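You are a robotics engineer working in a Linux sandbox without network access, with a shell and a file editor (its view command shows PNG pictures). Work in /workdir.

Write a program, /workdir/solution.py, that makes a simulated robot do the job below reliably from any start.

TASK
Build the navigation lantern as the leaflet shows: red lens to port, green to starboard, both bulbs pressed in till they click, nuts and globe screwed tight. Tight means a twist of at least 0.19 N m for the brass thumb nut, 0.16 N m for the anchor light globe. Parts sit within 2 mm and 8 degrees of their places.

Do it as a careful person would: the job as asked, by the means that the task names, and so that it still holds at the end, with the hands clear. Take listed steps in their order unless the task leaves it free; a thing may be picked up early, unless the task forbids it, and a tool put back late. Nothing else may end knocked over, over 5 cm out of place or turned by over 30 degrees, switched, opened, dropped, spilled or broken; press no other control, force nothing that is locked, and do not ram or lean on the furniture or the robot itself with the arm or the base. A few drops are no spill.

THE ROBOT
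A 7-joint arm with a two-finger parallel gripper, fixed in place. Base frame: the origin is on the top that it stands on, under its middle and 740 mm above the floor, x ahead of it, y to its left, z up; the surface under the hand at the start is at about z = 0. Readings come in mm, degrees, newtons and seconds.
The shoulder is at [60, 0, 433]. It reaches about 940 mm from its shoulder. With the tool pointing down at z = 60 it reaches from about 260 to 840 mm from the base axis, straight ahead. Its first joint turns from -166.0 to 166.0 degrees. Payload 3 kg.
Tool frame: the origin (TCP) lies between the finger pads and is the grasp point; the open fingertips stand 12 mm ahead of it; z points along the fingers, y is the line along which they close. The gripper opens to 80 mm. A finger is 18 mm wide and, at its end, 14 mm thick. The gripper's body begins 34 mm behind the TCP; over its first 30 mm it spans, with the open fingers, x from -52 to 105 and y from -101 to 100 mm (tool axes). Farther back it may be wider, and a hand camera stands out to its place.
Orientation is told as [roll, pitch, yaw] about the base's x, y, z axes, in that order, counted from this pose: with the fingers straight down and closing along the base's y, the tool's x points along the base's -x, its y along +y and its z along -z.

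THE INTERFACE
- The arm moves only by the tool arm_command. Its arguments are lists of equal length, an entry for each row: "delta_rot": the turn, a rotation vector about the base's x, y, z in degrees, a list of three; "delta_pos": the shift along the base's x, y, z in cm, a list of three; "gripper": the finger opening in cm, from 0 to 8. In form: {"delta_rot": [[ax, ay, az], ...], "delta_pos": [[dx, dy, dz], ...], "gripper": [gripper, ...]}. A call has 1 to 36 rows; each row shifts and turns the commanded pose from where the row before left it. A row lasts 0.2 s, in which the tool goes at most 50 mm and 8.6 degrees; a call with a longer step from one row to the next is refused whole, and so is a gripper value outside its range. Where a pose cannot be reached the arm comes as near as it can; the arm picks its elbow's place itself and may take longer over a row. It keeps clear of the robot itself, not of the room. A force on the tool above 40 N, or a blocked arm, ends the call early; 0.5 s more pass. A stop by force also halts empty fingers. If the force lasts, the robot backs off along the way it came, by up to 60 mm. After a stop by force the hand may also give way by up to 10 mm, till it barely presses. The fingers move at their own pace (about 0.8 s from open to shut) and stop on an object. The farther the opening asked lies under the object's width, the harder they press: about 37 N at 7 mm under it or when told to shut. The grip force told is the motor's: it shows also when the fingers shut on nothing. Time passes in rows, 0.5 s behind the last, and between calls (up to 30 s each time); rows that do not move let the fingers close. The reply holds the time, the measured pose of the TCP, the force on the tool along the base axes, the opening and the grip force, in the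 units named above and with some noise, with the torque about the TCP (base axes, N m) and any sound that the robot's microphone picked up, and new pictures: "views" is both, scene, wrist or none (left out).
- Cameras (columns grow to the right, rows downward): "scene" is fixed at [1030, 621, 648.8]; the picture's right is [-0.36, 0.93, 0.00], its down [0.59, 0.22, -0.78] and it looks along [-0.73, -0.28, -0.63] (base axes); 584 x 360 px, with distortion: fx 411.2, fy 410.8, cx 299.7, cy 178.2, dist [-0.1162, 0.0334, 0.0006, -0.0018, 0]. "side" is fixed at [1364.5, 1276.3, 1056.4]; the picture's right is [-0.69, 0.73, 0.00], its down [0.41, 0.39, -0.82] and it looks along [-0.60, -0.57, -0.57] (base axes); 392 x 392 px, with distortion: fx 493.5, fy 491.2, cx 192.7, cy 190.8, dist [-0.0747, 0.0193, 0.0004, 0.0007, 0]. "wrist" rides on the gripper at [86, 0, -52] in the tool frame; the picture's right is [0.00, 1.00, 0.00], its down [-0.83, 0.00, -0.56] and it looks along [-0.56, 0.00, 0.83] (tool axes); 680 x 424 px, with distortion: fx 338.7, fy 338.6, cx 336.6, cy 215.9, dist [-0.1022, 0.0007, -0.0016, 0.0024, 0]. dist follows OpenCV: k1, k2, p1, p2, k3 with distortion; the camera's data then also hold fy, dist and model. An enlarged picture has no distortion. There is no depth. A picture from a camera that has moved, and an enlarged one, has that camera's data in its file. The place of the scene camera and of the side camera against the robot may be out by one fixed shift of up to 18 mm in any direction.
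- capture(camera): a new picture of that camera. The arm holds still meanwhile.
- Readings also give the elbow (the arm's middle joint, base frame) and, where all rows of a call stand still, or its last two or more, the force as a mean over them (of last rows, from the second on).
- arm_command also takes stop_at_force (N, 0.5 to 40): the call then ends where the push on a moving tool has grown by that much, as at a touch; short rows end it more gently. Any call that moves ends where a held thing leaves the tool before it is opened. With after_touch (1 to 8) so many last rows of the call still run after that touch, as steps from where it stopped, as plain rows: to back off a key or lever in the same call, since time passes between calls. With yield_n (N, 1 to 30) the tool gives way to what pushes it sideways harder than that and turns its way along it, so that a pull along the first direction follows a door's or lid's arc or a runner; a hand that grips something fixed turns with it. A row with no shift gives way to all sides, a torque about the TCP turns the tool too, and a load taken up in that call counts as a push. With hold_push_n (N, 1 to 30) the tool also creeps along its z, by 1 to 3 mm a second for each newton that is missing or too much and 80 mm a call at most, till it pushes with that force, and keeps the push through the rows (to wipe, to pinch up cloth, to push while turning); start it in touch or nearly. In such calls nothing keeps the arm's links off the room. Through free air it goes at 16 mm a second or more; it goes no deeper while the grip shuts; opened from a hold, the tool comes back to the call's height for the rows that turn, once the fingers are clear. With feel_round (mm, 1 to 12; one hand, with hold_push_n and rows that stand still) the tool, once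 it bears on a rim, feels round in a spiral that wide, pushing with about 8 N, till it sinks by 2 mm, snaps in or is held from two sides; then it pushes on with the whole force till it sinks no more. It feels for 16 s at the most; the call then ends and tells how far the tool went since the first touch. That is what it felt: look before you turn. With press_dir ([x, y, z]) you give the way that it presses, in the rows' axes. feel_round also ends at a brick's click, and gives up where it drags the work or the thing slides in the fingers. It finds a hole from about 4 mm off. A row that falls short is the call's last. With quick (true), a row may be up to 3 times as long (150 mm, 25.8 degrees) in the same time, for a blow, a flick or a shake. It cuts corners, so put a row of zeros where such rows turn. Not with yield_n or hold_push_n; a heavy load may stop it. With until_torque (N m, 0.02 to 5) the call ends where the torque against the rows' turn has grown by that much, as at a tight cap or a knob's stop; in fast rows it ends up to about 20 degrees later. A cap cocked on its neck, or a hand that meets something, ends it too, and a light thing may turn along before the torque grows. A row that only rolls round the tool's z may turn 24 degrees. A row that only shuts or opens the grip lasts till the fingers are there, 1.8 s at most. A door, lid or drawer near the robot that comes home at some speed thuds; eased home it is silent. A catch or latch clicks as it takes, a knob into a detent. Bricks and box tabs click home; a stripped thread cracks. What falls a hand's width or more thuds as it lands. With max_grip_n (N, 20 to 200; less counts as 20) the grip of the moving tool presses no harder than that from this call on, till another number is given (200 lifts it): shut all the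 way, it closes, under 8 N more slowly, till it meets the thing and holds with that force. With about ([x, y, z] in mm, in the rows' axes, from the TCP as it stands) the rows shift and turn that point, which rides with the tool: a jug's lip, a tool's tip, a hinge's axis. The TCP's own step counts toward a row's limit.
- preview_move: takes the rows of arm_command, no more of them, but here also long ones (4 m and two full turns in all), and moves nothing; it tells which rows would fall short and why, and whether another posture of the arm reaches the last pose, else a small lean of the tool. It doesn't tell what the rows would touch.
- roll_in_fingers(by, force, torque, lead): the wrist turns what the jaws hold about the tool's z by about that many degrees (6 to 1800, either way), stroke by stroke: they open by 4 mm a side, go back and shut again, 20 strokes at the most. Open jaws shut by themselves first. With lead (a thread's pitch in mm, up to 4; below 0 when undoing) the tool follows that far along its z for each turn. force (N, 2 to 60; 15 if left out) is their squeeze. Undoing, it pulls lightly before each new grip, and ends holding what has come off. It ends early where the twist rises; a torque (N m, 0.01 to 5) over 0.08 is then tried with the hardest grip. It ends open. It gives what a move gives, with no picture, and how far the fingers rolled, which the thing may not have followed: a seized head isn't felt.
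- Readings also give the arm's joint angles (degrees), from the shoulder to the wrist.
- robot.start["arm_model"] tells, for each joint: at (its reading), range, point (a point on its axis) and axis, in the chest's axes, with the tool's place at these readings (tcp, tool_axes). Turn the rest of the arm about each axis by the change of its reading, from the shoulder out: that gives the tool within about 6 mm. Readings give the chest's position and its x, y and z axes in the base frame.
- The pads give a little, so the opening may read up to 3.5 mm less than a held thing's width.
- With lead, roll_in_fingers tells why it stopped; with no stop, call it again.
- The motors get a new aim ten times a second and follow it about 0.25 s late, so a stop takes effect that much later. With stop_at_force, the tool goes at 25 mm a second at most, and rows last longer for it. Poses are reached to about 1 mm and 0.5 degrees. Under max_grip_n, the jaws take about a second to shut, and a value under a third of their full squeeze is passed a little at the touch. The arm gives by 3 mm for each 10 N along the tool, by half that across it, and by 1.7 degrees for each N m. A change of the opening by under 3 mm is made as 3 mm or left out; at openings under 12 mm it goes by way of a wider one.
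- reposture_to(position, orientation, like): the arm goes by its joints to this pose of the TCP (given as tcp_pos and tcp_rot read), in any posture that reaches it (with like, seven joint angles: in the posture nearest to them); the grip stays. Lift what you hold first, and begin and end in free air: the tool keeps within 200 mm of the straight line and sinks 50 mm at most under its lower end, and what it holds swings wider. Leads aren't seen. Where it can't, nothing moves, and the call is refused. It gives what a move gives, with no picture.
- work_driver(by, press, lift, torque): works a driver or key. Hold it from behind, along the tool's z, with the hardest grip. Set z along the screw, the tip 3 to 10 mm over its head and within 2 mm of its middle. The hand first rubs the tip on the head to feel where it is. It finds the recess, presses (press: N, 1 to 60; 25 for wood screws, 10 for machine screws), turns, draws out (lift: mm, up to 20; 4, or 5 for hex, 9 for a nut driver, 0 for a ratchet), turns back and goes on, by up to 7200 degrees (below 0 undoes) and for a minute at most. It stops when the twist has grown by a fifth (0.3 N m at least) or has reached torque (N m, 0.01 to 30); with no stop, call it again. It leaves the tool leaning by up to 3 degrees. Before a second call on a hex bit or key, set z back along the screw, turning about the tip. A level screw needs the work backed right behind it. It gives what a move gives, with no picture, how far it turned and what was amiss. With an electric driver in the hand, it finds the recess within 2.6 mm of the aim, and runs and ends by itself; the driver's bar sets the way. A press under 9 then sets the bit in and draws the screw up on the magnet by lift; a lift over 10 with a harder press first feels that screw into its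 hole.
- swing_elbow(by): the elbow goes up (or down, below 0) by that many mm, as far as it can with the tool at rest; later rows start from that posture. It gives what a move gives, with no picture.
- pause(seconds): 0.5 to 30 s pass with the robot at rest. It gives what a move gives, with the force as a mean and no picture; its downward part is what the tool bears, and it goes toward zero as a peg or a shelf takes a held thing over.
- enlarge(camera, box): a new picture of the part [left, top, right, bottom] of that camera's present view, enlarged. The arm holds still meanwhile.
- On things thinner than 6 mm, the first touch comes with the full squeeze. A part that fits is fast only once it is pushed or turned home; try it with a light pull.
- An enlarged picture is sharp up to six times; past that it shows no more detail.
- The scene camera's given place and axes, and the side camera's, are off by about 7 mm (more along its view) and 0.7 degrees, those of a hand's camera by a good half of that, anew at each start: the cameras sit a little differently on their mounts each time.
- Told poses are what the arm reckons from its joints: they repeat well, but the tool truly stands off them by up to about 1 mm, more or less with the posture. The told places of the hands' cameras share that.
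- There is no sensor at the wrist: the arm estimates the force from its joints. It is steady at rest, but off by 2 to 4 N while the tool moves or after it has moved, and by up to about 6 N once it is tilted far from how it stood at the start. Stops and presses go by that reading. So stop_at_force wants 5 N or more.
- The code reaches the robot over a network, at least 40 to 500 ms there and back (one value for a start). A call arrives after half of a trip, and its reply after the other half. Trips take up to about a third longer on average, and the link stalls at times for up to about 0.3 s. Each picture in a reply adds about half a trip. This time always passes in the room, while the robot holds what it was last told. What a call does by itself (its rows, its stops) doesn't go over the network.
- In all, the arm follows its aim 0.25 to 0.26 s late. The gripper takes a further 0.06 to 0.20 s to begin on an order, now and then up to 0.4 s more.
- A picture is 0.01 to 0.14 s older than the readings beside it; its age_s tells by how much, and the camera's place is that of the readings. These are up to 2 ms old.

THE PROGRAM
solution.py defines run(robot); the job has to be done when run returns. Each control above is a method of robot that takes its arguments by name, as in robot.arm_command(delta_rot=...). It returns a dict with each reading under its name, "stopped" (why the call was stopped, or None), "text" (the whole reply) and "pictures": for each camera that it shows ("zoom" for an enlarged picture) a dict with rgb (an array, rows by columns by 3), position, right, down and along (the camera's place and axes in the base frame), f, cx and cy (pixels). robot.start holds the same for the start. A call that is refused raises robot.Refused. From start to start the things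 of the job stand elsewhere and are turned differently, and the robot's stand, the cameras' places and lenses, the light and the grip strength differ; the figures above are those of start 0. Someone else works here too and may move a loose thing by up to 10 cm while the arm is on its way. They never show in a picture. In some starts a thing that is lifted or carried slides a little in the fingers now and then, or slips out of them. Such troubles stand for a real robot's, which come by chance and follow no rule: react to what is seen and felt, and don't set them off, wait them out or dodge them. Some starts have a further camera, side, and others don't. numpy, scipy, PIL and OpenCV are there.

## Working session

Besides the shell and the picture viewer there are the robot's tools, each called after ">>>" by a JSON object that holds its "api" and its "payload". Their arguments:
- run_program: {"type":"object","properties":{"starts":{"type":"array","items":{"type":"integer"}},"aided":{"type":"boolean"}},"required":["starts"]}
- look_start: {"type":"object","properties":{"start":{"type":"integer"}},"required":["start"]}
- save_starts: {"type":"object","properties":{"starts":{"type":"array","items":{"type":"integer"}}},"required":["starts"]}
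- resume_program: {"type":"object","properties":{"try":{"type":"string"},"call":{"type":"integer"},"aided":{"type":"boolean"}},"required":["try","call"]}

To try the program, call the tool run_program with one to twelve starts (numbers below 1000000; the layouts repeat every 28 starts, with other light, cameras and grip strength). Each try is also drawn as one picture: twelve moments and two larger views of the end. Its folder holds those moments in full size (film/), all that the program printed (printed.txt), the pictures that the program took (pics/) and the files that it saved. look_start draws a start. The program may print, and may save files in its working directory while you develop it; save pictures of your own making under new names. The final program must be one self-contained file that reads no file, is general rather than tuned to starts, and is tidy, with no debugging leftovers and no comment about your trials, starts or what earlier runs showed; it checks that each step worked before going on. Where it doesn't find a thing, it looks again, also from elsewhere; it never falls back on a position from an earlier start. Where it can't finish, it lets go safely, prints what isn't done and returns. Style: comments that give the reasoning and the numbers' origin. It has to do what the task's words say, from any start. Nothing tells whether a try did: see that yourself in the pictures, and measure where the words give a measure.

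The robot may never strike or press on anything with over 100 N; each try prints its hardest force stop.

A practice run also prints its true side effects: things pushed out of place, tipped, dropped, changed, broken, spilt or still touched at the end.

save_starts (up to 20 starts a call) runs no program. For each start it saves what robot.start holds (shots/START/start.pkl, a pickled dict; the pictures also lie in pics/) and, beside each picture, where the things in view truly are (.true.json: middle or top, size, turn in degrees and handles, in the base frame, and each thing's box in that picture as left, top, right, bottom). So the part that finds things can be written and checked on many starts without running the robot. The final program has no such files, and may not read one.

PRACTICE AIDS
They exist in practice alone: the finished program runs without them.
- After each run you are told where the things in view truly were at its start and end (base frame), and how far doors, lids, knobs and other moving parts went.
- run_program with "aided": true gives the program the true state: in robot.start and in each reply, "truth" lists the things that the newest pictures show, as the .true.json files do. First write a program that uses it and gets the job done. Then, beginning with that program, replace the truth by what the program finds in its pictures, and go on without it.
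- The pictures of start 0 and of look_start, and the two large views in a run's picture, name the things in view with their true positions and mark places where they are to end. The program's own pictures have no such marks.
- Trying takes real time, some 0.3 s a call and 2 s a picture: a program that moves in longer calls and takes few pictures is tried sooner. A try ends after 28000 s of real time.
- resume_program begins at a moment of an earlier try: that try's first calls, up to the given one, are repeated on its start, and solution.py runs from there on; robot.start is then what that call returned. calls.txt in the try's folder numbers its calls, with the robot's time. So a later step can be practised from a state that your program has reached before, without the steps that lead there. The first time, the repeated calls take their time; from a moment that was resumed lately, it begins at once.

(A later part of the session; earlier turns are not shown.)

```bash
cd /workdir && ls && cat src/10_geom.py && cat src/20_fit.py
```

```text
pics
runs
shots
solution.py
src
start0
tmp
import cv2
import numpy as np
from scipy.spatial.transform import Rotation

# ---------------------------------------------------------------------------------------------
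# Poses (4 x 4, millimetres) and shapes
# ---------------------------------------------------------------------------------------------

X, Y, Z = np.eye(3)
FINGERS_DOWN = np.diag([-1.0, 1.0, -1.0])


def unit(v):
    v = np.asarray(v, float)
    return v / np.maximum(np.linalg.norm(v, axis=-1, keepdims=True), 1e-12)


def turn(axis, degrees=1.0):
    return Rotation.from_rotvec(np.radians(np.asarray(axis, float) * degrees)).as_matrix()


def rotvec(R):
    return np.degrees(Rotation.from_matrix(R[:3, :3]).as_rotvec())


def pose(p=(0, 0, 0), R=None):
    T = np.eye(4)
    T[:3, 3] = p
    if R is not None:
        T[:3, :3] = R
    return T


def inv(T):
    return pose(-T[:3, :3].T @ T[:3, 3], T[:3, :3].T)


def carry(T, points):
    return np.asarray(points, float) @ T[:3, :3].T + T[:3, 3]


def shifted(T, by):
    return pose(T[:3, 3] + by, T[:3, :3])


def twist(v):
    """A small motion: three shifts in mm, then three turns in degrees."""
    return pose(v[:3], turn(v[3:]))


def untwist(T):
    return np.r_[T[:3, 3], rotvec(T)]


def angle(a, b):
    return np.degrees(np.arccos(np.clip(np.dot(unit(a), unit(b)), -1, 1)))


def heading(v):
    return np.degrees(np.arctan2(v[1], v[0]))


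def wrap(degrees):
    return (degrees + 180) % 360 - 180


def prism(outline, z0, z1):
    """The faces of an upright prism on a convex, anticlockwise outline."""
    low = [(x, y, z0) for x, y in outline]
    high = [(x, y, z1) for x, y in outline]
    sides = [[low[i - 1], low[i], high[i], high[i - 1]] for i in range(len(low))]
    return [np.array(f, float) for f in sides + [high, low[::-1]]]


def block(x0, x1, y0, y1, z0, z1):
    return prism([(x0, y0), (x1, y0), (x1, y1), (x0, y1)], z0, z1)


def lathe(profile, span=360.0, n=32):
    """The faces made by turning a closed, anticlockwise (radius, height) profile about z."""
    a = np.radians(np.linspace(-span / 2, span / 2, n + 1))
    rings = [np.c_[r * np.cos(a), r * np.sin(a), np.full(n + 1, z)] for r, z in profile]
    faces = []
    for k in range(len(profile)):
        u, v = rings[k - 1], rings[k]
        if profile[k - 1][0] == 0 and profile[k][0] == 0:
            continue
        if profile[k - 1][0] == 0:
            faces.append(v[:0:-1])
        elif profile[k][0] == 0:
            faces.append(u[:-1])
        else:
            faces += [np.array([u[i], u[i + 1], v[i + 1], v[i]]) for i in range(n)]
    if span < 360:
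        faces += [np.array([r[0] for r in rings]), np.array([r[-1] for r in rings[::-1]])]
    return faces


def moved(faces, T):
    return [carry(T, f) for f in faces]


class Shape:
    """A solid of convex faces, with the edges that a camera could see of it."""

    def __init__(self, faces):
        self.faces = faces
        self.normals = unit([np.cross(f, np.roll(f, -1, 0)).sum(0) for f in faces])
        self.triangles = np.array([f[[0, i, i + 1]] for f in faces for i in range(1, len(f) - 1)])
        self.corners = np.unique(np.round(np.vstack(faces), 4), axis=0)
        self.middle = (self.corners.min(0) + self.corners.max(0)) / 2
        self.radius = np.linalg.norm(self.corners - self.middle, axis=1).max()
        waiting, edges = {}, []
        for k, f in enumerate(faces):
            keys = [tuple(np.round(p, 3) + 0.0) for p in f]
            for i in range(len(f)):
                other = waiting.pop((keys[i], keys[i - 1]), None)
                if other is None:
                    waiting[keys[i - 1], keys[i]] = k
                else:
                    edges.append((f[i - 1], f[i], self.normals[k], self.normals[other]))
        self.start, self.end, self.left, self.right = np.array(edges).transpose(1, 0, 2)
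        self.crease = (self.left * self.right).sum(1) < np.cos(np.radians(40))


# ---------------------------------------------------------------------------------------------
# Fitting shapes to the edges in pictures
# ---------------------------------------------------------------------------------------------

class View:
    """A picture, and the pose of the camera that took it."""

    def __init__(self, picture, tool=None, width=80.0):
        self.rgb = np.ascontiguousarray(picture["rgb"][..., :3])
        self.size = np.array(self.rgb.shape[1::-1])
        self.f = np.array([picture["f"], picture.get("fy", picture["f"])])
        self.centre = np.array([picture["cx"], picture["cy"]])
        self.dist = np.array(picture.get("dist", np.zeros(5)), float)
        axes = np.c_[picture["right"], picture["down"], picture["along"]]
        self.told = pose(picture["position"], Rotation.from_matrix(axes).as_matrix())
        self.camera = self.told
        self.tool, self.width = tool, width
        self.smooth = cv2.GaussianBlur(self.rgb.astype(np.float32), (0, 0), 0.7)

    def pixels(self, q):
        """Where points in the camera's frame fall in the picture (OpenCV's lens model)."""
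        x, y = (q[..., i] / np.maximum(q[..., 2], 1.0) for i in (0, 1))
        if self.dist.any():
            k1, k2, p1, p2, k3 = self.dist[:5]
            r2 = np.minimum(x * x + y * y, 2.5)
            k = 1 + r2 * (k1 + r2 * (k2 + r2 * k3))
            x, y = (x * k + 2 * p1 * x * y + p2 * (r2 + 2 * x * x),
                    y * k + 2 * p2 * x * y + p1 * (r2 + 2 * y * y))
        return np.stack([x, y], -1) * self.f + self.centre

    def project(self, points):
        return self.pixels(carry(inv(self.camera), points))

    def within(self, uv, border=0.0):
        return ((uv >= border) & (uv <= self.size - 1 - border)).all(-1)

    def rays(self, uv):
        K = np.array([[self.f[0], 0, self.centre[0]], [0, self.f[1], self.centre[1]], [0, 0, 1]])
        xy = cv2.undistortPoints(np.asarray(uv, float).reshape(-1, 1, 2), K, self.dist)[:, 0]
        return np.c_[xy, np.ones(len(xy))] @ self.camera[:3, :3].T

    def on_level(self, uv, z):
        """The points at height z that these pixels show."""
        d, eye = self.rays(uv), self.camera[:3, 3]
        return eye + d * ((z - eye[2]) / np.minimum(d[:, 2], -1e-3))[:, None]

    def sample(self, uv, image=None):
        uv = np.asarray(uv, np.float32)
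        return cv2.remap(self.smooth if image is None else image, uv[..., 0], uv[..., 1],
                         cv2.INTER_LINEAR, borderMode=cv2.BORDER_REPLICATE)

    def mask(self, shape, T):
        """The pixels that a shape at pose T covers."""
        out = np.zeros(self.rgb.shape[:2], np.uint8)
        q = carry(inv(self.camera) @ T, shape.triangles)
        q = q[(q[..., 2] > 10).all(1)]
        for corners in np.round(np.clip(self.pixels(q), -4e3, 4e3) * 8).astype(np.int32):
            cv2.fillConvexPoly(out, corners, 1, shift=3)
        return out


def covered(points, triangles, gap=0.6):
    """Which points (camera frame) have a triangle more than gap mm in front of them."""
    a, b, c = triangles.transpose(1, 0, 2)
    n = np.cross(b - a, c - a)
    level = (n * a).sum(1)
    a, b, c, n, level = (v[level < 0] for v in (a, b, c, n, level))
    d = unit(points)
    hit = (d @ np.cross(a, b).T <= 0) & (d @ np.cross(b, c).T <= 0) & (d @ np.cross(c, a).T <= 0)
    reach = level / np.minimum(d @ n.T, -1e-9)
    return (hit & (reach < np.linalg.norm(points, axis=1)[:, None] - gap)).any(1)


def visible_edges(view, shape, T, blockers=(), count=260):
    """Points along the edges in sight of a shape at pose T in the camera's frame.

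    Gives them in the shape's frame, with the edge's direction and whether it is the outline.
    """
    eye = inv(T)[:3, 3]
    left = ((eye - shape.start) * shape.left).sum(1) > 0
    right = ((eye - shape.start) * shape.right).sum(1) > 0
    rim = left != right
    k = np.flatnonzero(rim | (left & right & shape.crease))
    start, run = shape.start[k], shape.end[k] - shape.start[k]
    length = np.linalg.norm(np.cross(run, unit(start - eye)), axis=1)
    ends = np.cumsum(length)
    at = (np.arange(2 * count) + 0.5) / (2 * count) * ends[-1]
    j = np.searchsorted(ends, at)
    points = start[j] + run[j] * (1 - (ends[j] - at) / length[j])[:, None]
    along = unit(run[j]) * np.where(left[k[j]], 1, -1)[:, None]
    q = carry(T, points)
    keep = view.within(view.pixels(q), 4) & (q[:, 2] > 20)
    own = carry(T, shape.triangles)
    keep[keep] = ~covered(q[keep], own)
    for other, U in blockers:
        keep[keep] = ~covered(q[keep], carry(U, other.triangles), 0.0)
    points, along, q, rim = points[keep], along[keep], q[keep], rim[k[j]][keep]
    outward = unit(np.cross(q, along @ T[:3, :3].T))
    rim[rim] = ~covered((q + 0.3 * outward)[rim], own, -1e4)
    return points, along, rim


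def edge_candidates(view, uv, normal, reach, keep=4):
    """The strongest colour steps within reach pixels across an edge: offsets and strengths."""
    s = np.arange(-np.ceil(reach) - 2, np.ceil(reach) + 2.1, 0.5)
    line = uv[:, None] + s[None, :, None] * normal[:, None]
    side = 1.5 * normal[:, None, ::-1] * (1, -1)
    colour = (view.sample(line - side) + view.sample(line) + view.sample(line + side)) / 3
    colour = np.sqrt(colour + 12.0) * 22
    step = np.linalg.norm(colour[:, 4:] - colour[:, :-4], axis=2)
    before, here, after = step[:, :-2], step[:, 1:-1], step[:, 2:]
    peak = np.where((here > before) & (here >= after) & view.within(line[:, 3:-3], 1), here, 0)
    offset = s[3:-3] + 0.25 * (before - after) / np.minimum(before - 2 * here + after, -1e-6)
    best = np.argsort(-peak, axis=1)[:, :keep]
    return np.take_along_axis(offset, best, 1), np.take_along_axis(peak, best, 1)


class Sighting:
    """One shape in one view; place(x) is its pose in the camera's frame for the unknowns x."""

    def __init__(self, view, shape, place, blockers=(), inner=0.4, count=260):
        self.view, self.shape, self.place = view, shape, place
        self.blockers, self.inner, self.count = blockers, inner, count
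        self.support = self.seen = 0.0

    def match(self, x, reach):
        view, T = self.view, self.place(x)
        self.points, along, self.rim = visible_edges(view, self.shape, T, self.blockers, self.count)
        if self.inner == 0:
            self.points, along, self.rim = (v[self.rim] for v in (self.points, along, self.rim))
        self.seen = len(self.points)
        if self.seen:
            self.uv = view.pixels(carry(T, self.points))
            ahead = view.pixels(carry(T, self.points + 0.05 * along)) - self.uv
            self.normal = unit(ahead)[:, ::-1] * (-1, 1)
            self.scale = view.f[0] / np.median(carry(T, self.points)[:, 2])
            self.offsets, steps = edge_candidates(view, self.uv, self.normal,
                                                  max(3.0, reach * self.scale))
            # Soft shadows and grain give steps under about 5; a real edge gives 15 and more.
            self.worth = steps ** 3 / (steps ** 3 + 11.0 ** 3) * (0.7 + 0.3 * np.tanh(steps / 60))

    def moved_by(self, x):
        return ((self.view.pixels(carry(self.place(x), self.points)) - self.uv) * self.normal).sum(1)

    def equations(self, x, blur):
        """Weighted rows that pull each edge point toward the steps near it."""
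        here = self.moved_by(x)
        sigma = max(0.8, blur * self.scale)
        miss = self.offsets - here[:, None]
        weight = self.worth * np.exp(-0.5 * (miss / sigma) ** 2)
        best = weight.argmax(1)[:, None]
        miss, weight = (np.take_along_axis(v, best, 1)[:, 0] for v in (miss, weight))
        near = np.abs(self.offsets - here[:, None]) < max(1.5, 0.45 * self.scale)
        backed = (self.worth * near).max(1) > 0.3
        self.support = backed[self.rim].mean() if self.rim.any() else backed.mean()
        # Neighbouring points err together, so a whole outline counts as about 60 readings.
        weight = weight * np.where(self.rim, 1.0, self.inner) * 60 / self.count
        J = np.array([self.moved_by(x + 0.01 * e) - here for e in np.eye(len(x))]).T / 0.01
        w = np.sqrt(weight) / max(0.4, 0.5 * sigma)
        return J * w[:, None], miss * w


def settle(sightings, spread, reach=3.0, x=None, prior=None):
    """Finds the unknowns x that lay the shapes' edges on those of the pictures.

    spread is how far each unknown may be from zero, reach how far (mm) the edges may be off at
    first. The search narrows step by step. prior(x) gives further misses, in standard deviations.
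    """
    spread = np.asarray(spread, float)
    x = np.zeros(len(spread)) if x is None else np.array(x, float)
    blur = reach / 2
    while True:
        for s in sightings:
            s.match(x, 2.5 * blur)
        for _ in range(3):
            rows = [s.equations(x, blur) for s in sightings if s.seen]
            rows.append((np.diag(1 / spread), -x / spread))
            if prior is not None:
                here = prior(x)
                J = np.array([prior(x + 0.01 * e) - here for e in np.eye(len(x))]).T / 0.01
                rows.append((J, -here))
            J, miss = np.vstack([r[0] for r in rows]), np.concatenate([r[1] for r in rows])
            x = x + np.linalg.lstsq(J, miss, rcond=None)[0]
        if blur < 0.16:
            return x
        blur *= 0.6
```

```bash
cd /workdir && ls tmp runs shots | head -150 && cat tmp/dev.py && cat tmp/foot2.py && cat solution.py
```

```text
runs:
002_start1
004_start2
005_start2
006_start26
007_start18
007_start26

shots:
0
1
10
11
12
13
14
15
16
17
18
19
2
20
21
22
23
24
26
27
3
4
5
6
7
8
9

tmp:
all.txt
cal005.pkl
dev.py
foot1.py
foot2.py
foot3.py
geo.py
hand1.py
logm.py
m.png
m2.png
mont.py
parts1.py
sheet.py
sheet0.png
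sheet18.png
sheet9.png
import pickle,sys,glob,time
for f in sorted(glob.glob('/workdir/src/[0-8]*.py')): exec(compile(open(f).read(),f,'exec'))
np.set_printoptions(precision=2,suppress=True,linewidth=170)
def overlay(view,items,gam=0.6,up=1):
    im=(255*(view.rgb/255.)**gam).astype(np.uint8)[...,::-1].copy()
    if up>1: im=cv2.resize(im,None,fx=up,fy=up,interpolation=cv2.INTER_CUBIC)
    for shape,Tc in items:
        try: P,al,rim=visible_edges(view,shape,Tc,count=500)
        except Exception as e: print(e); continue
        uv=(view.pixels(carry(Tc,P))+.5)*up-.5
        for (u,v),r in zip(uv,rim): im[min(int(round(v)),im.shape[0]-1),min(int(round(u)),im.shape[1]-1)]=(0,0,255) if r else (255,255,0)
    return im
def montage(ims,n,out='/workdir/tmp/m.png',labels=None,size=(680,424)):
    cs=[]
    for i,im in enumerate(ims):
        s=min(size[0]/im.shape[1],size[1]/im.shape[0])
        if abs(s-1)>.01: im=cv2.resize(im,(int(im.shape[1]*s),int(im.shape[0]*s)),interpolation=cv2.INTER_AREA if s<1 else cv2.INTER_CUBIC)
        c=np.zeros((size[1],size[0],3),np.uint8); c[:im.shape[0],:im.shape[1]]=im[:size[1],:size[0]]
        if labels: cv2.putText(c,str(labels[i]),(4,14),0,0.45,(255,0,255),1)
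        cs.append(c)
    while len(cs)%n: cs.append(np.zeros_like(cs[0]))
    cv2.imwrite(out,np.vstack([np.hstack(cs[i:i+n]) for i in range(0,len(cs),n)]))
exec(open('/workdir/tmp/dev.py').read())
log=pickle.load(open('/workdir/runs/005_start2/log.pkl','rb'))
plate=Shape(block(-85,85,-100,100,16.9,17)); labels=Shape(block(-61,-41,54.5,96.5,17,17.01)+block(-61,-41,-96.5,-54.5,17,17.01))
body=Shape(lathe([(0,17),(48,17),(48,40),(0,40)]))
F=pose([320,395,0])
idx=[i for i,l in enumerate(log) if l[0].startswith('footw')]
V={i:View(log[i][1]) for i in range(len(log))}
S=[]
for i in idx:
    for sh in (plate,labels):
        S.append(Sighting(V[i],sh,lambda x,i=i: inv(V[i].told@twist(x[:6]))@F@twist(x[6:12]),[(body,inv(V[i].told)@F)]))
t=time.time()
x=settle(S,[5,5,5,.6,.6,.6,1,1,1,.05,.05,.2],reach=12); print(x,time.time()-t,[round(s.support,2) for s in S])
cams={}
for i in idx:
    S=[Sighting(V[i],sh,lambda y,i=i: twist(y)@inv(V[i].told@twist(x[:6]))@F@twist(x[6:12]),[(body,inv(V[i].told)@F)]) for sh in (plate,labels)]
    y=settle(S,[1,1,1,.1,.1,.1],reach=1.5); T=S[0].place(y); print(i,y,[round(s.support,2) for s in S], 'foot seen at',untwist(inv(F)@V[i].told@twist(x[:6])@T))
    cams[i]=T
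pickle.dump((x,cams),open('/workdir/tmp/cal005.pkl','wb'))
montage([overlay(V[i],[(plate,cams[i]),(labels,cams[i])],1) for i in idx[:4]],2)
import numpy as np
def run(robot):
    def mv(rows,tag='',**kw):
        r=robot.arm_command(delta_pos=[list(np.array(d,float)/10) for d in rows],delta_rot=[[0,0,0]]*len(rows),gripper=[8]*len(rows),**kw)
        mv.c=mv.c+np.sum(rows,0)
        print(tag,np.round(np.sum(rows,0),1),len(rows),r['time'],'err',np.round(r['tcp_pos']-mv.c,1),r['tcp_rot'],r['wrist_force'],r['stopped'])
    r=robot.reposture_to(position=[320,395,200],orientation=[0,0,0],like=[56,10,0,145,0,25,56]); mv.c=np.array([320,395,200.]); print(r['tcp_pos'])
    mv([[0,0,0]]); mv([[0,0,0]]*6)
    for k in range(6): mv([[.3,0,0]])
    for k in range(4): mv([[-.6,0,0]])
    for k in range(4): mv([[0,.6,0]])
    for k in range(3): mv([[0,-1.2,0]])
    for k in range(3):
        mv([[0,0,-5]]*4,'down'); mv([[0,0,5]]*4,'up')
    for k in range(3):
        mv([[.3,0,-5]]+[[0,0,-5]]*3,'down'); mv([[0,0,5]]*4,'up')
    mv([[0,0,-2]]*10,'slow'); mv([[0,0,20]],'up')
    mv([[0,0,-2]]*10,'slow',stop_at_force=6); mv([[0,0,20]],'up')
    for k in range(4): mv([[0,0,-1.5]]*4,'creep')
    for k in range(4): mv([[.3,0,3],[0,0,-3]],'bob')
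    for k in range(4): mv([[2.3,0,0],[-4,0,0],[3,0,0],[-1,0,0]],'dither')
```

View /workdir/start0/pics/000_scene.png

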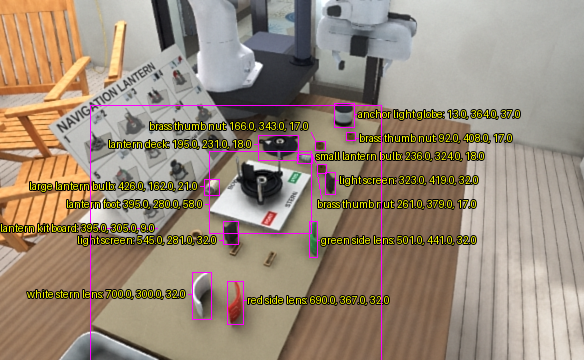

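```bash
cd /workdir && head -80 tmp/all.txt && cat tmp/parts1.py tmp/geo.py && ls shots/0 shots/0/pics pics start0 start0/pics && python -c "
import pickle
s=pickle.load(open('shots/0/start.pkl','rb'))
for k,v in s.items():
    if k!='pictures': print(k,v)
"
```

```text
0 [203.9, 443.2, 274.9] [0.0, -0.1, -0.1] [71.3, 1.1, 0.8, 143.5, -0.2, 35.4, 72.3] ['scene', 'wrist', 'side'] [1030.   621.   648.8]
     anchor light globe [13.0, 364.0, 37.0] [54.0, 54.0, 56.0] -106.0 0 r=364
     brass thumb nut [92.0, 408.0, 17.0] [25.0, 25.0, 15.0] 131.0 0 r=418
     brass thumb nut [166.0, 343.0, 17.0] [25.0, 25.0, 15.0] 10.0 0 r=381
     brass thumb nut [261.0, 379.0, 17.0] [25.0, 25.0, 15.0] -147.0 0 r=460
     green side lens [501.0, 441.0, 32.0] [15.0, 58.0, 45.0] -69.0 0 r=667
     lantern deck [195.0, 231.0, 18.0] [120.0, 113.0, 18.0] 180.0 0 r=302
     lantern foot [395.0, 280.0, 58.0] [200.0, 170.0, 98.0] 180.0 0 r=484
     lantern kit board [395.0, 305.0, 9.0] [840.0, 330.0, 17.0] 180.0 0 r=499
     large lantern bulb [426.0, 162.0, 21.0] [24.0, 24.0, 40.0] 0.0 90 r=456
     light screen [323.0, 419.0, 32.0] [27.0, 16.0, 46.0] 44.0 0 r=529
     light screen [545.0, 281.0, 32.0] [27.0, 16.0, 46.0] -17.0 0 r=613
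     red side lens [690.0, 367.0, 32.0] [15.0, 58.0, 45.0] 104.0 0 r=782
     small lantern bulb [236.0, 324.0, 18.0] [18.0, 18.0, 38.0] -94.0 90 r=401
     white stern lens [700.0, 300.0, 32.0] [21.0, 68.0, 45.0] -71.0 0 r=762
1 [-215.0, -386.1, 266.4] [0.0, 0.0, 0.0] [-124.3, 3.4, -1.1, 142.2, 0.1, 34.4, -125.5] ['scene', 'wrist', 'side'] [ 735.9 -579.   824.1]
     anchor light globe [-133.0, -170.0, 37.0] [54.0, 54.0, 56.0] -99.0 0 r=216
     brass thumb nut [-122.0, -267.0, 17.0] [25.0, 25.0, 15.0] -104.0 0 r=294
     brass thumb nut [21.0, -259.0, 17.0] [25.0, 25.0, 15.0] -50.0 0 r=260
     brass thumb nut [74.0, -339.0, 17.0] [25.0, 25.0, 15.0] -140.0 0 r=347
     green side lens [284.0, -802.0, 32.0] [15.0, 58.0, 45.0] -144.0 0 r=851
     lantern deck [-123.0, -398.0, 18.0] [120.0, 113.0, 18.0] 135.0 0 r=417
     lantern foot [53.0, -506.0, 58.0] [200.0, 170.0, 98.0] 135.0 0 r=509
     lantern kit board [71.0, -488.0, 9.0] [840.0, 330.0, 17.0] 135.0 0 r=493
     lantern leaflet [-153.0, -691.0, 133.0] [420.0, 193.0, 265.0] 135.0 0 r=708
     large lantern bulb [67.0, -690.0, 21.0] [24.0, 24.0, 40.0] 25.0 90 r=693
     light screen [-6.0, -620.0, 32.0] [27.0, 16.0, 46.0] 80.0 0 r=620
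     light screen [176.0, -470.0, 32.0] [27.0, 16.0, 46.0] -18.0 0 r=502
     red side lens [261.0, -666.0, 32.0] [15.0, 58.0, 45.0] 27.0 0 r=715
     small lantern bulb [-51.0, -311.0, 18.0] [18.0, 18.0, 38.0] -130.0 90 r=315
     white stern lens [362.0, -639.0, 32.0] [21.0, 68.0, 45.0] 146.0 0 r=734
2 [278.9, 329.2, 311.4] [0.0, 0.0, 0.0] [54.4, -15.1, 2.1, 155.1, 0.8, 40.0, 55.8] ['scene', 'wrist', 'side'] [-145.6  960.5  767.8]
     anchor light globe [289.0, 33.0, 37.0] [54.0, 54.0, 56.0] 134.0 0 r=291
     brass thumb nut [170.0, 83.0, 17.0] [25.0, 25.0, 15.0] -172.0 0 r=189
     brass thumb nut [270.0, 203.0, 17.0] [25.0, 25.0, 15.0] -85.0 0 r=338
     brass thumb nut [278.0, 138.0, 17.0] [25.0, 25.0, 15.0] -173.0 0 r=310
     green side lens [169.0, 451.0, 32.0] [15.0, 58.0, 45.0] 78.0 0 r=482
     lantern deck [369.0, 195.0, 18.0] [120.0, 113.0, 18.0] -90.0 0 r=417
     lantern foot [320.0, 395.0, 58.0] [200.0, 170.0, 98.0] -90.0 0 r=508
     lantern kit board [295.0, 395.0, 9.0] [840.0, 330.0, 17.0] -90.0 0 r=493
     lantern leaflet [585.0, 380.0, 133.0] [420.0, 193.0, 265.0] -89.0 0 r=698
     large lantern bulb [443.0, 512.0, 21.0] [24.0, 24.0, 40.0] 155.0 90 r=677
     light screen [176.0, 348.0, 32.0] [27.0, 16.0, 46.0] -92.0 0 r=390
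     light screen [387.0, 597.0, 32.0] [27.0, 16.0, 46.0] -33.0 0 r=711
     red side lens [258.0, 760.0, 32.0] [15.0, 58.0, 45.0] -130.0 0 r=803
     small lantern bulb [395.0, 75.0, 28.0] [18.0, 18.0, 38.0] -90.0 0 r=402
     white stern lens [148.0, 730.0, 32.0] [21.0, 68.0, 45.0] 26.0 0 r=745
3 [495.7, -133.6, 269.1] [0.0, 0.0, 0.0] [-17.0, 0.4, 0.0, 145.6, 0.0, 34.0, -17.0] ['scene', 'wrist', 'side'] [  98.5 -738.6  843.5]
     anchor light globe [277.0, -521.0, 37.0] [54.0, 54.0, 56.0] -173.0 0 r=590
     brass thumb nut [164.0, -505.0, 17.0] [25.0, 25.0, 15.0] 111.0 0 r=531
     brass thumb nut [180.0, -377.0, 17.0] [25.0, 25.0, 15.0] 178.0 0 r=418
     brass thumb nut [210.0, -471.0, 17.0] [25.0, 25.0, 15.0] -90.0 0 r=516
     green side lens [188.0, -70.0, 32.0] [15.0, 58.0, 45.0] -144.0 0 r=201
     lantern deck [369.0, -405.0, 18.0] [120.0, 113.0, 18.0] -90.0 0 r=548
     lantern foot [320.0, -205.0, 58.0] [200.0, 170.0, 98.0] -90.0 0 r=380
     lantern kit board [295.0, -205.0, 9.0] [840.0, 330.0, 17.0] -90.0 0 r=359
     lantern leaflet [593.0, -238.0, 133.0] [420.0, 193.0, 265.0] -90.0 0 r=639
     large lantern bulb [307.0, 19.0, 21.0] [24.0, 24.0, 40.0] 56.0 90 r=308
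     light screen [184.0, -152.0, 32.0] [27.0, 16.0, 46.0] 62.0 0 r=239
     light screen [452.0, -96.0, 32.0] [27.0, 16.0, 46.0] -72.0 0 r=462
     red side lens [164.0, 102.0, 32.0] [15.0, 58.0, 45.0] -122.0 0 r=193
     small lantern bulb [275.0, -359.0, 18.0] [18.0, 18.0, 38.0] 65.0 90 r=452
     white stern lens [318.0, 170.0, 32.0] [21.0, 68.0, 45.0] -59.0 0 r=361
4 [460.4, 152.5, 310.1] [0.0, 0.0, 0.0] [18.5, -9.3, 2.4, 149.3, 0.6, 40.0, 20.4] ['scene', 'wrist', 'side'] [1007.2  806.7  645. ]
     anchor light globe [60.0, 315.0, 37.0] [54.0, 54.0, 56.0] 180.0 0 r=321
     brass thumb nut [44.0, 385.0, 17.0] [25.0, 25.0, 15.0] 28.0 0 r=388
     brass thumb nut [126.0, 458.0, 17.0] [25.0, 25.0, 15.0] 68.0 0 r=475
     brass thumb nut [186.0, 434.0, 17.0] [25.0, 25.0, 15.0] -113.0 0 r=472
     green side lens [648.0, 225.0, 32.0] [15.0, 58.0, 45.0] 115.0 0 r=686
     lantern deck [195.0, 231.0, 18.0] [120.0, 113.0, 18.0] 180.0 0 r=302
     lantern foot [395.0, 280.0, 58.0] [200.0, 170.0, 98.0] 180.0 0 r=484
     lantern kit board [395.0, 305.0, 9.0] [840.0, 330.0, 17.0] 180.0 0 r=499
     lantern leaflet [418.0, 12.0, 133.0] [420.0, 193.0, 265.0] 178.0 0 r=418
     large lantern bulb [572.0, 166.0, 21.0] [24.0, 24.0, 40.0] 158.0 90 r=596
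     light screen [420.0, 450.0, 32.0] [27.0, 16.0, 46.0] -21.0 0 r=616
     light screen [616.0, 315.0, 32.0] [27.0, 16.0, 46.0] 17.0 0 r=692
     red side lens [728.0, 413.0, 32.0] [15.0, 58.0, 45.0] -40.0 0 r=837
     small lantern bulb [235.0, 394.0, 18.0] [18.0, 18.0, 38.0] -163.0 90 r=459
     white stern lens [762.0, 292.0, 32.0] [21.0, 68.0, 45.0] 168.0 0 r=816
5 [-10.3, 532.9, 329.6] [0.0, 0.0, 0.0] [107.2, 5.7, -9.8, 127.6, 1.4, 46.8, 96.5] ['scene', 'wrist', 'side'] [-183.8 1101.8  615.2]
exec(open('/workdir/tmp/geo.py').read())
log=pickle.load(open('/workdir/runs/005_start2/log.pkl','rb'))
x,cams=pickle.load(open('/workdir/tmp/cal005.pkl','rb'))
def vs(*ii): 
    out=[]
    for i in ii:
        v=View(log[i][1]); out.append((v,inv(v.told@twist(x[:6]))))
    return out
ims=[]
PS=[2,2,.7,.05,.05,3]
def screen(L,t,fw,ft,f0,H): return [Shape(block(-L/2,L/2-ft,-t/2,t/2,0,H)+block(L/2-ft,L/2,-t/2,t/2,0,f0)+block(L/2-ft,L/2,-fw/2,fw/2,f0,H))]
ims+=fitgeo(screen,'L t fw ft f0 H',[27,5,16,3.5,8,46],[.5,.5,.5,.5,2,.5],vs(28,29,30),pose([388,597,9],turn(Z,-33)),PS)
def lens(r0,r1,span,H): return [Shape(lathe([(r1,0),(r1,H),(r0,H),(r0,0)],span,24))]
ims+=fitgeo(lens,'r0 r1 span H',[36,40,116,45],[.5,.5,3,.5],vs(31,32,33),pose([149,730,9],turn(Z,26))@pose([-29.5,0,0]),PS)
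ims+=fitgeo(lens,'r0 r1 span H',[36,40,93,45],[.5,.5,3,.5],vs(34,35,36),pose([170,451,9],turn(Z,78))@pose([-32.5,0,0]),PS)
def bulb(rb,hb,r,H,c0,c1): return [Shape(lathe([(0,0),(rb-c0,0),(rb,c0),(rb,hb),(r,hb),(r,H-c1),(r-c1,H),(0,H)]))]
ims+=fitgeo(bulb,'rb hb r H c0 c1',[7.5,14,12,40,1,2],[.5,1,.3,.3,.3,.5],vs(37,38),pose([444,512,21],turn(Z,-25)@turn(Y,90))@pose([0,0,-20]),[2,2,2,4,1,.01])
def deck(R,t,rl,rh,rc,H,ri,rs,hs,rsi):
    f=lathe([(0,0),(R,0),(R,t),(rc,t),(rc,H),(ri,H),(ri,t),(rs,t),(rs,hs),(rsi,hs),(rsi,t),(0,t)],n=48)
    for a in (0,112.5,-112.5): f+=moved(lathe([(rl,0),(rl,t),(rh,t),(rh,0)],n=20),pose(R=turn(Z,a))@pose([57,0,0]))
    return [Shape(f)]
ims+=fitgeo(deck,'R t rl rh rc H ri rs hs rsi',[47,4,7.5,3.6,19,18,15,8.5,17,5],[1,.5,.5,.5,1,.3,1,1,2,.5],vs(39,40),pose([361,195,9]),PS)
def nut(r,h0,H,rh,rb): return [Shape(lathe([(rb,0),(rb,h0),(r,h0),(r,H),(rh,H),(rh,0)]))]
ims+=fitgeo(nut,'r h0 H rh rb',[12.2,4,15,3.2,7],[.3,1,.3,.3,.01],vs(43,44),pose([271,203,9]),PS)
def globe(r0,h0,r1,h1,r2,H): return [Shape(lathe([(0,0),(r0,0),(r0,h0),(r1,h0),(r1,h1),(r2,h1),(r2,H),(0,H)]))]
ims+=fitgeo(globe,'r0 h0 r1 h1 r2 H',[26.6,12,24,52,25,56],[.5,2,1,1,1,.3],vs(45,46),pose([290,33,9]),PS)
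montage(ims,4,size=(500,312))
exec(open('/workdir/tmp/dev.py').read())
def fitgeo(build,names,g0,gs,views,T0,ps,vs=(.4,.4,.4,.04,.04,.04),reach=3,blockers=None,inner=.5,count=500):
    """views: list of (View, T_cam_world). unknown: geometry, pose, per-view"""
    g0=np.array(g0,float); ng=len(g0); n=ng+6+6*len(views)
    spread=np.r_[gs,ps,np.tile(vs,len(views))]; x=np.zeros(n)
    place=lambda x,i: twist(x[ng+6+6*i:ng+12+6*i])@views[i][1]@T0@twist(x[ng:ng+6])
    blur=reach/2
    while True:
        shs=build(*(g0+x[:ng])); dsh=[build(*(g0+x[:ng]+.002*e)) for e in np.eye(ng)]
        rows=[]; sup=[]
        for i,(v,_) in enumerate(views):
          for m,sh in enumerate(shs):
            bl=[(o,place(x,i)) for o in shs if o is not sh]+([] if blockers is None else [(b,place(x,i)) for b in blockers])
            s=Sighting(v,sh,lambda y:place(x,i)@twist(y),bl,inner=inner,count=count); s.match(np.zeros(6),2.5*blur)
            if not s.seen: continue
            P=s.points; run=sh.end-sh.start; t=np.clip(((P[:,None]-sh.start)*run).sum(2)/(run*run).sum(1),0,1)
            k=np.linalg.norm(sh.start+run*t[...,None]-P[:,None],axis=2).argmin(1); t=t[np.arange(len(P)),k][:,None]
            T=place(x,i); sigma=max(.8,blur*s.scale)
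            w=s.worth*np.exp(-.5*(s.offsets/sigma)**2); b=w.argmax(1); ar=np.arange(len(P)); miss=s.offsets[ar,b]; w=np.sqrt(w[ar,b]*np.where(s.rim,1,inner)*100/count)/max(.4,.5*sigma)
            s.equations(np.zeros(6),blur); sup.append(round(float(s.support),2))
            J=np.zeros((len(P),n)); mv=lambda T,P:((v.pixels(carry(T,P))-s.uv)*s.normal).sum(1)
            for j in range(ng): d=dsh[j][m]; J[:,j]=mv(T,d.start[k]*(1-t)+d.end[k]*t)/.002
            for j in list(range(ng,ng+6))+list(range(ng+6+6*i,ng+12+6*i)): J[:,j]=mv(place(x+.01*np.eye(n)[j],i),P)/.01
            rows.append((J*w[:,None],miss*w))
        rows.append((np.diag(1/spread),-x/spread))
        J=np.vstack([r[0] for r in rows]); x=x+np.linalg.lstsq(J,np.concatenate([r[1] for r in rows]),rcond=None)[0]
        if blur<.08: break
        blur*=.8
    sd=np.sqrt(np.diag(np.linalg.inv(J.T@J)))
    print(', '.join('%s=%.2f(%.2f)'%a for a in zip(names.split(),g0+x[:ng],sd)),'| pose',untwist(T0@twist(x[ng:ng+6])),'support',sup)
    shs=build(*(g0+x[:ng]))
    fitgeo.T=[place(x,i) for i in range(len(views))]
    return [overlay(v,[(sh,place(x,i)) for sh in shs]) for i,(v,_) in enumerate(views)]
pics:

shots/0:
pics
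start.pkl

shots/0/pics:
000_scene.json
000_scene.png
000_scene.true.json
000_side.json
000_side.png
000_side.true.json
000_wrist.json
000_wrist.png
000_wrist.true.json

start0:
pics

start0/pics:
000_scene.json
000_scene.png
000_side.json
000_side.png
000_wrist.json
000_wrist.png
stopped None
text time: 0.0
tcp_pos: [203.9, 443.2, 274.9]
tcp_rot: [0.0, -0.1, -0.1]
wrist_force: [0.0, 0.0, 0.0]
wrist_torque: [0.0, 0.0, 0.0]
width: 80.0
grasp_force: 0.1
joint angles: [71.3, 1.1, 0.8, 143.5, -0.2, 35.4, 72.3]
elbow: [87.1, 84.0, 747.1]
chest position: [0.1, -0.2, 432.9]
chest axes: [[1.0, -0.0002, 0.0], [0.0002, 1.0, 0.0], [0.0, 0.0, 1.0]]
time 0.0
tcp_pos [203.9, 443.2, 274.9]
tcp_rot [0.0, -0.1, -0.1]
wrist_force [0.0, 0.0, 0.0]
wrist_torque [0.0, 0.0, 0.0]
width 80.0
grasp_force 0.1
joint angles [71.3, 1.1, 0.8, 143.5, -0.2, 35.4, 72.3]
elbow [87.1, 84.0, 747.1]
chest position [0.1, -0.2, 432.9]
chest axes [[1.0, -0.0002, 0.0], [0.0002, 1.0, 0.0], [0.0, 0.0, 1.0]]
arm_model {'at': [71.28, 1.08, 0.76, 143.55, -0.17, 35.38, 72.29], 'range': [[-164.0, 164.0], [-99.0, 99.0], [-164.0, 164.0], [6.0, 174.0], [-164.0, 164.0], [-33.0, 179.0], [-209.0, 119.0]], 'point': [[60.0, 0.0, 0.0], [60.0, 0.0, 0.0], [61.9, 5.6, 316.0], [87.3, 84.1, 314.4], [176.6, 359.6, 49.1], [176.6, 359.6, 49.1], [203.6, 443.3, -57.9]], 'axis': [[0.0, 0.0, 1.0], [-0.9471, 0.3209, 0.0], [0.006, 0.0178, 0.9998], [-0.9513, 0.3083, 0.0002], [0.1783, 0.5508, -0.8154], [-0.952, 0.306, -0.0015], [0.0014, -0.0005, -1.0]], 'slides': [False, False, False, False, False, False, False], 'tcp': [203.8, 443.2, -157.9], 'tool_axes': [[-1.0, 0.002, -0.0014], [0.002, 1.0, -0.0005], [0.0014, -0.0005, -1.0]]}
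```

```bash
cd /workdir && cat tmp/logm.py && python tmp/logm.py runs/006_start26/log.pkl 3 0.7 3 4 5 8 9 10 11 12 13
```

```text
import sys,pickle,cv2,numpy as np
log=pickle.load(open(sys.argv[1],'rb')); n=int(sys.argv[2]); gam=float(sys.argv[3]); idx=[int(a) for a in sys.argv[4:]]
ims=[]
for i in idx:
    im=log[i][1]['rgb'][...,::-1]; im=(255*(im/255.)**gam).astype(np.uint8)
    c=np.zeros((424,680,3),np.uint8); c[:im.shape[0],:im.shape[1]]=im[:424,:680]
    cv2.putText(c,f'{i} {log[i][0]}',(4,14),0,0.5,(0,0,255),1); ims.append(c)
while len(ims)%n: ims.append(np.zeros_like(ims[0]))
cv2.imwrite('/workdir/tmp/m.png',np.vstack([np.hstack(ims[i:i+n]) for i in range(0,len(ims),n)]))
```

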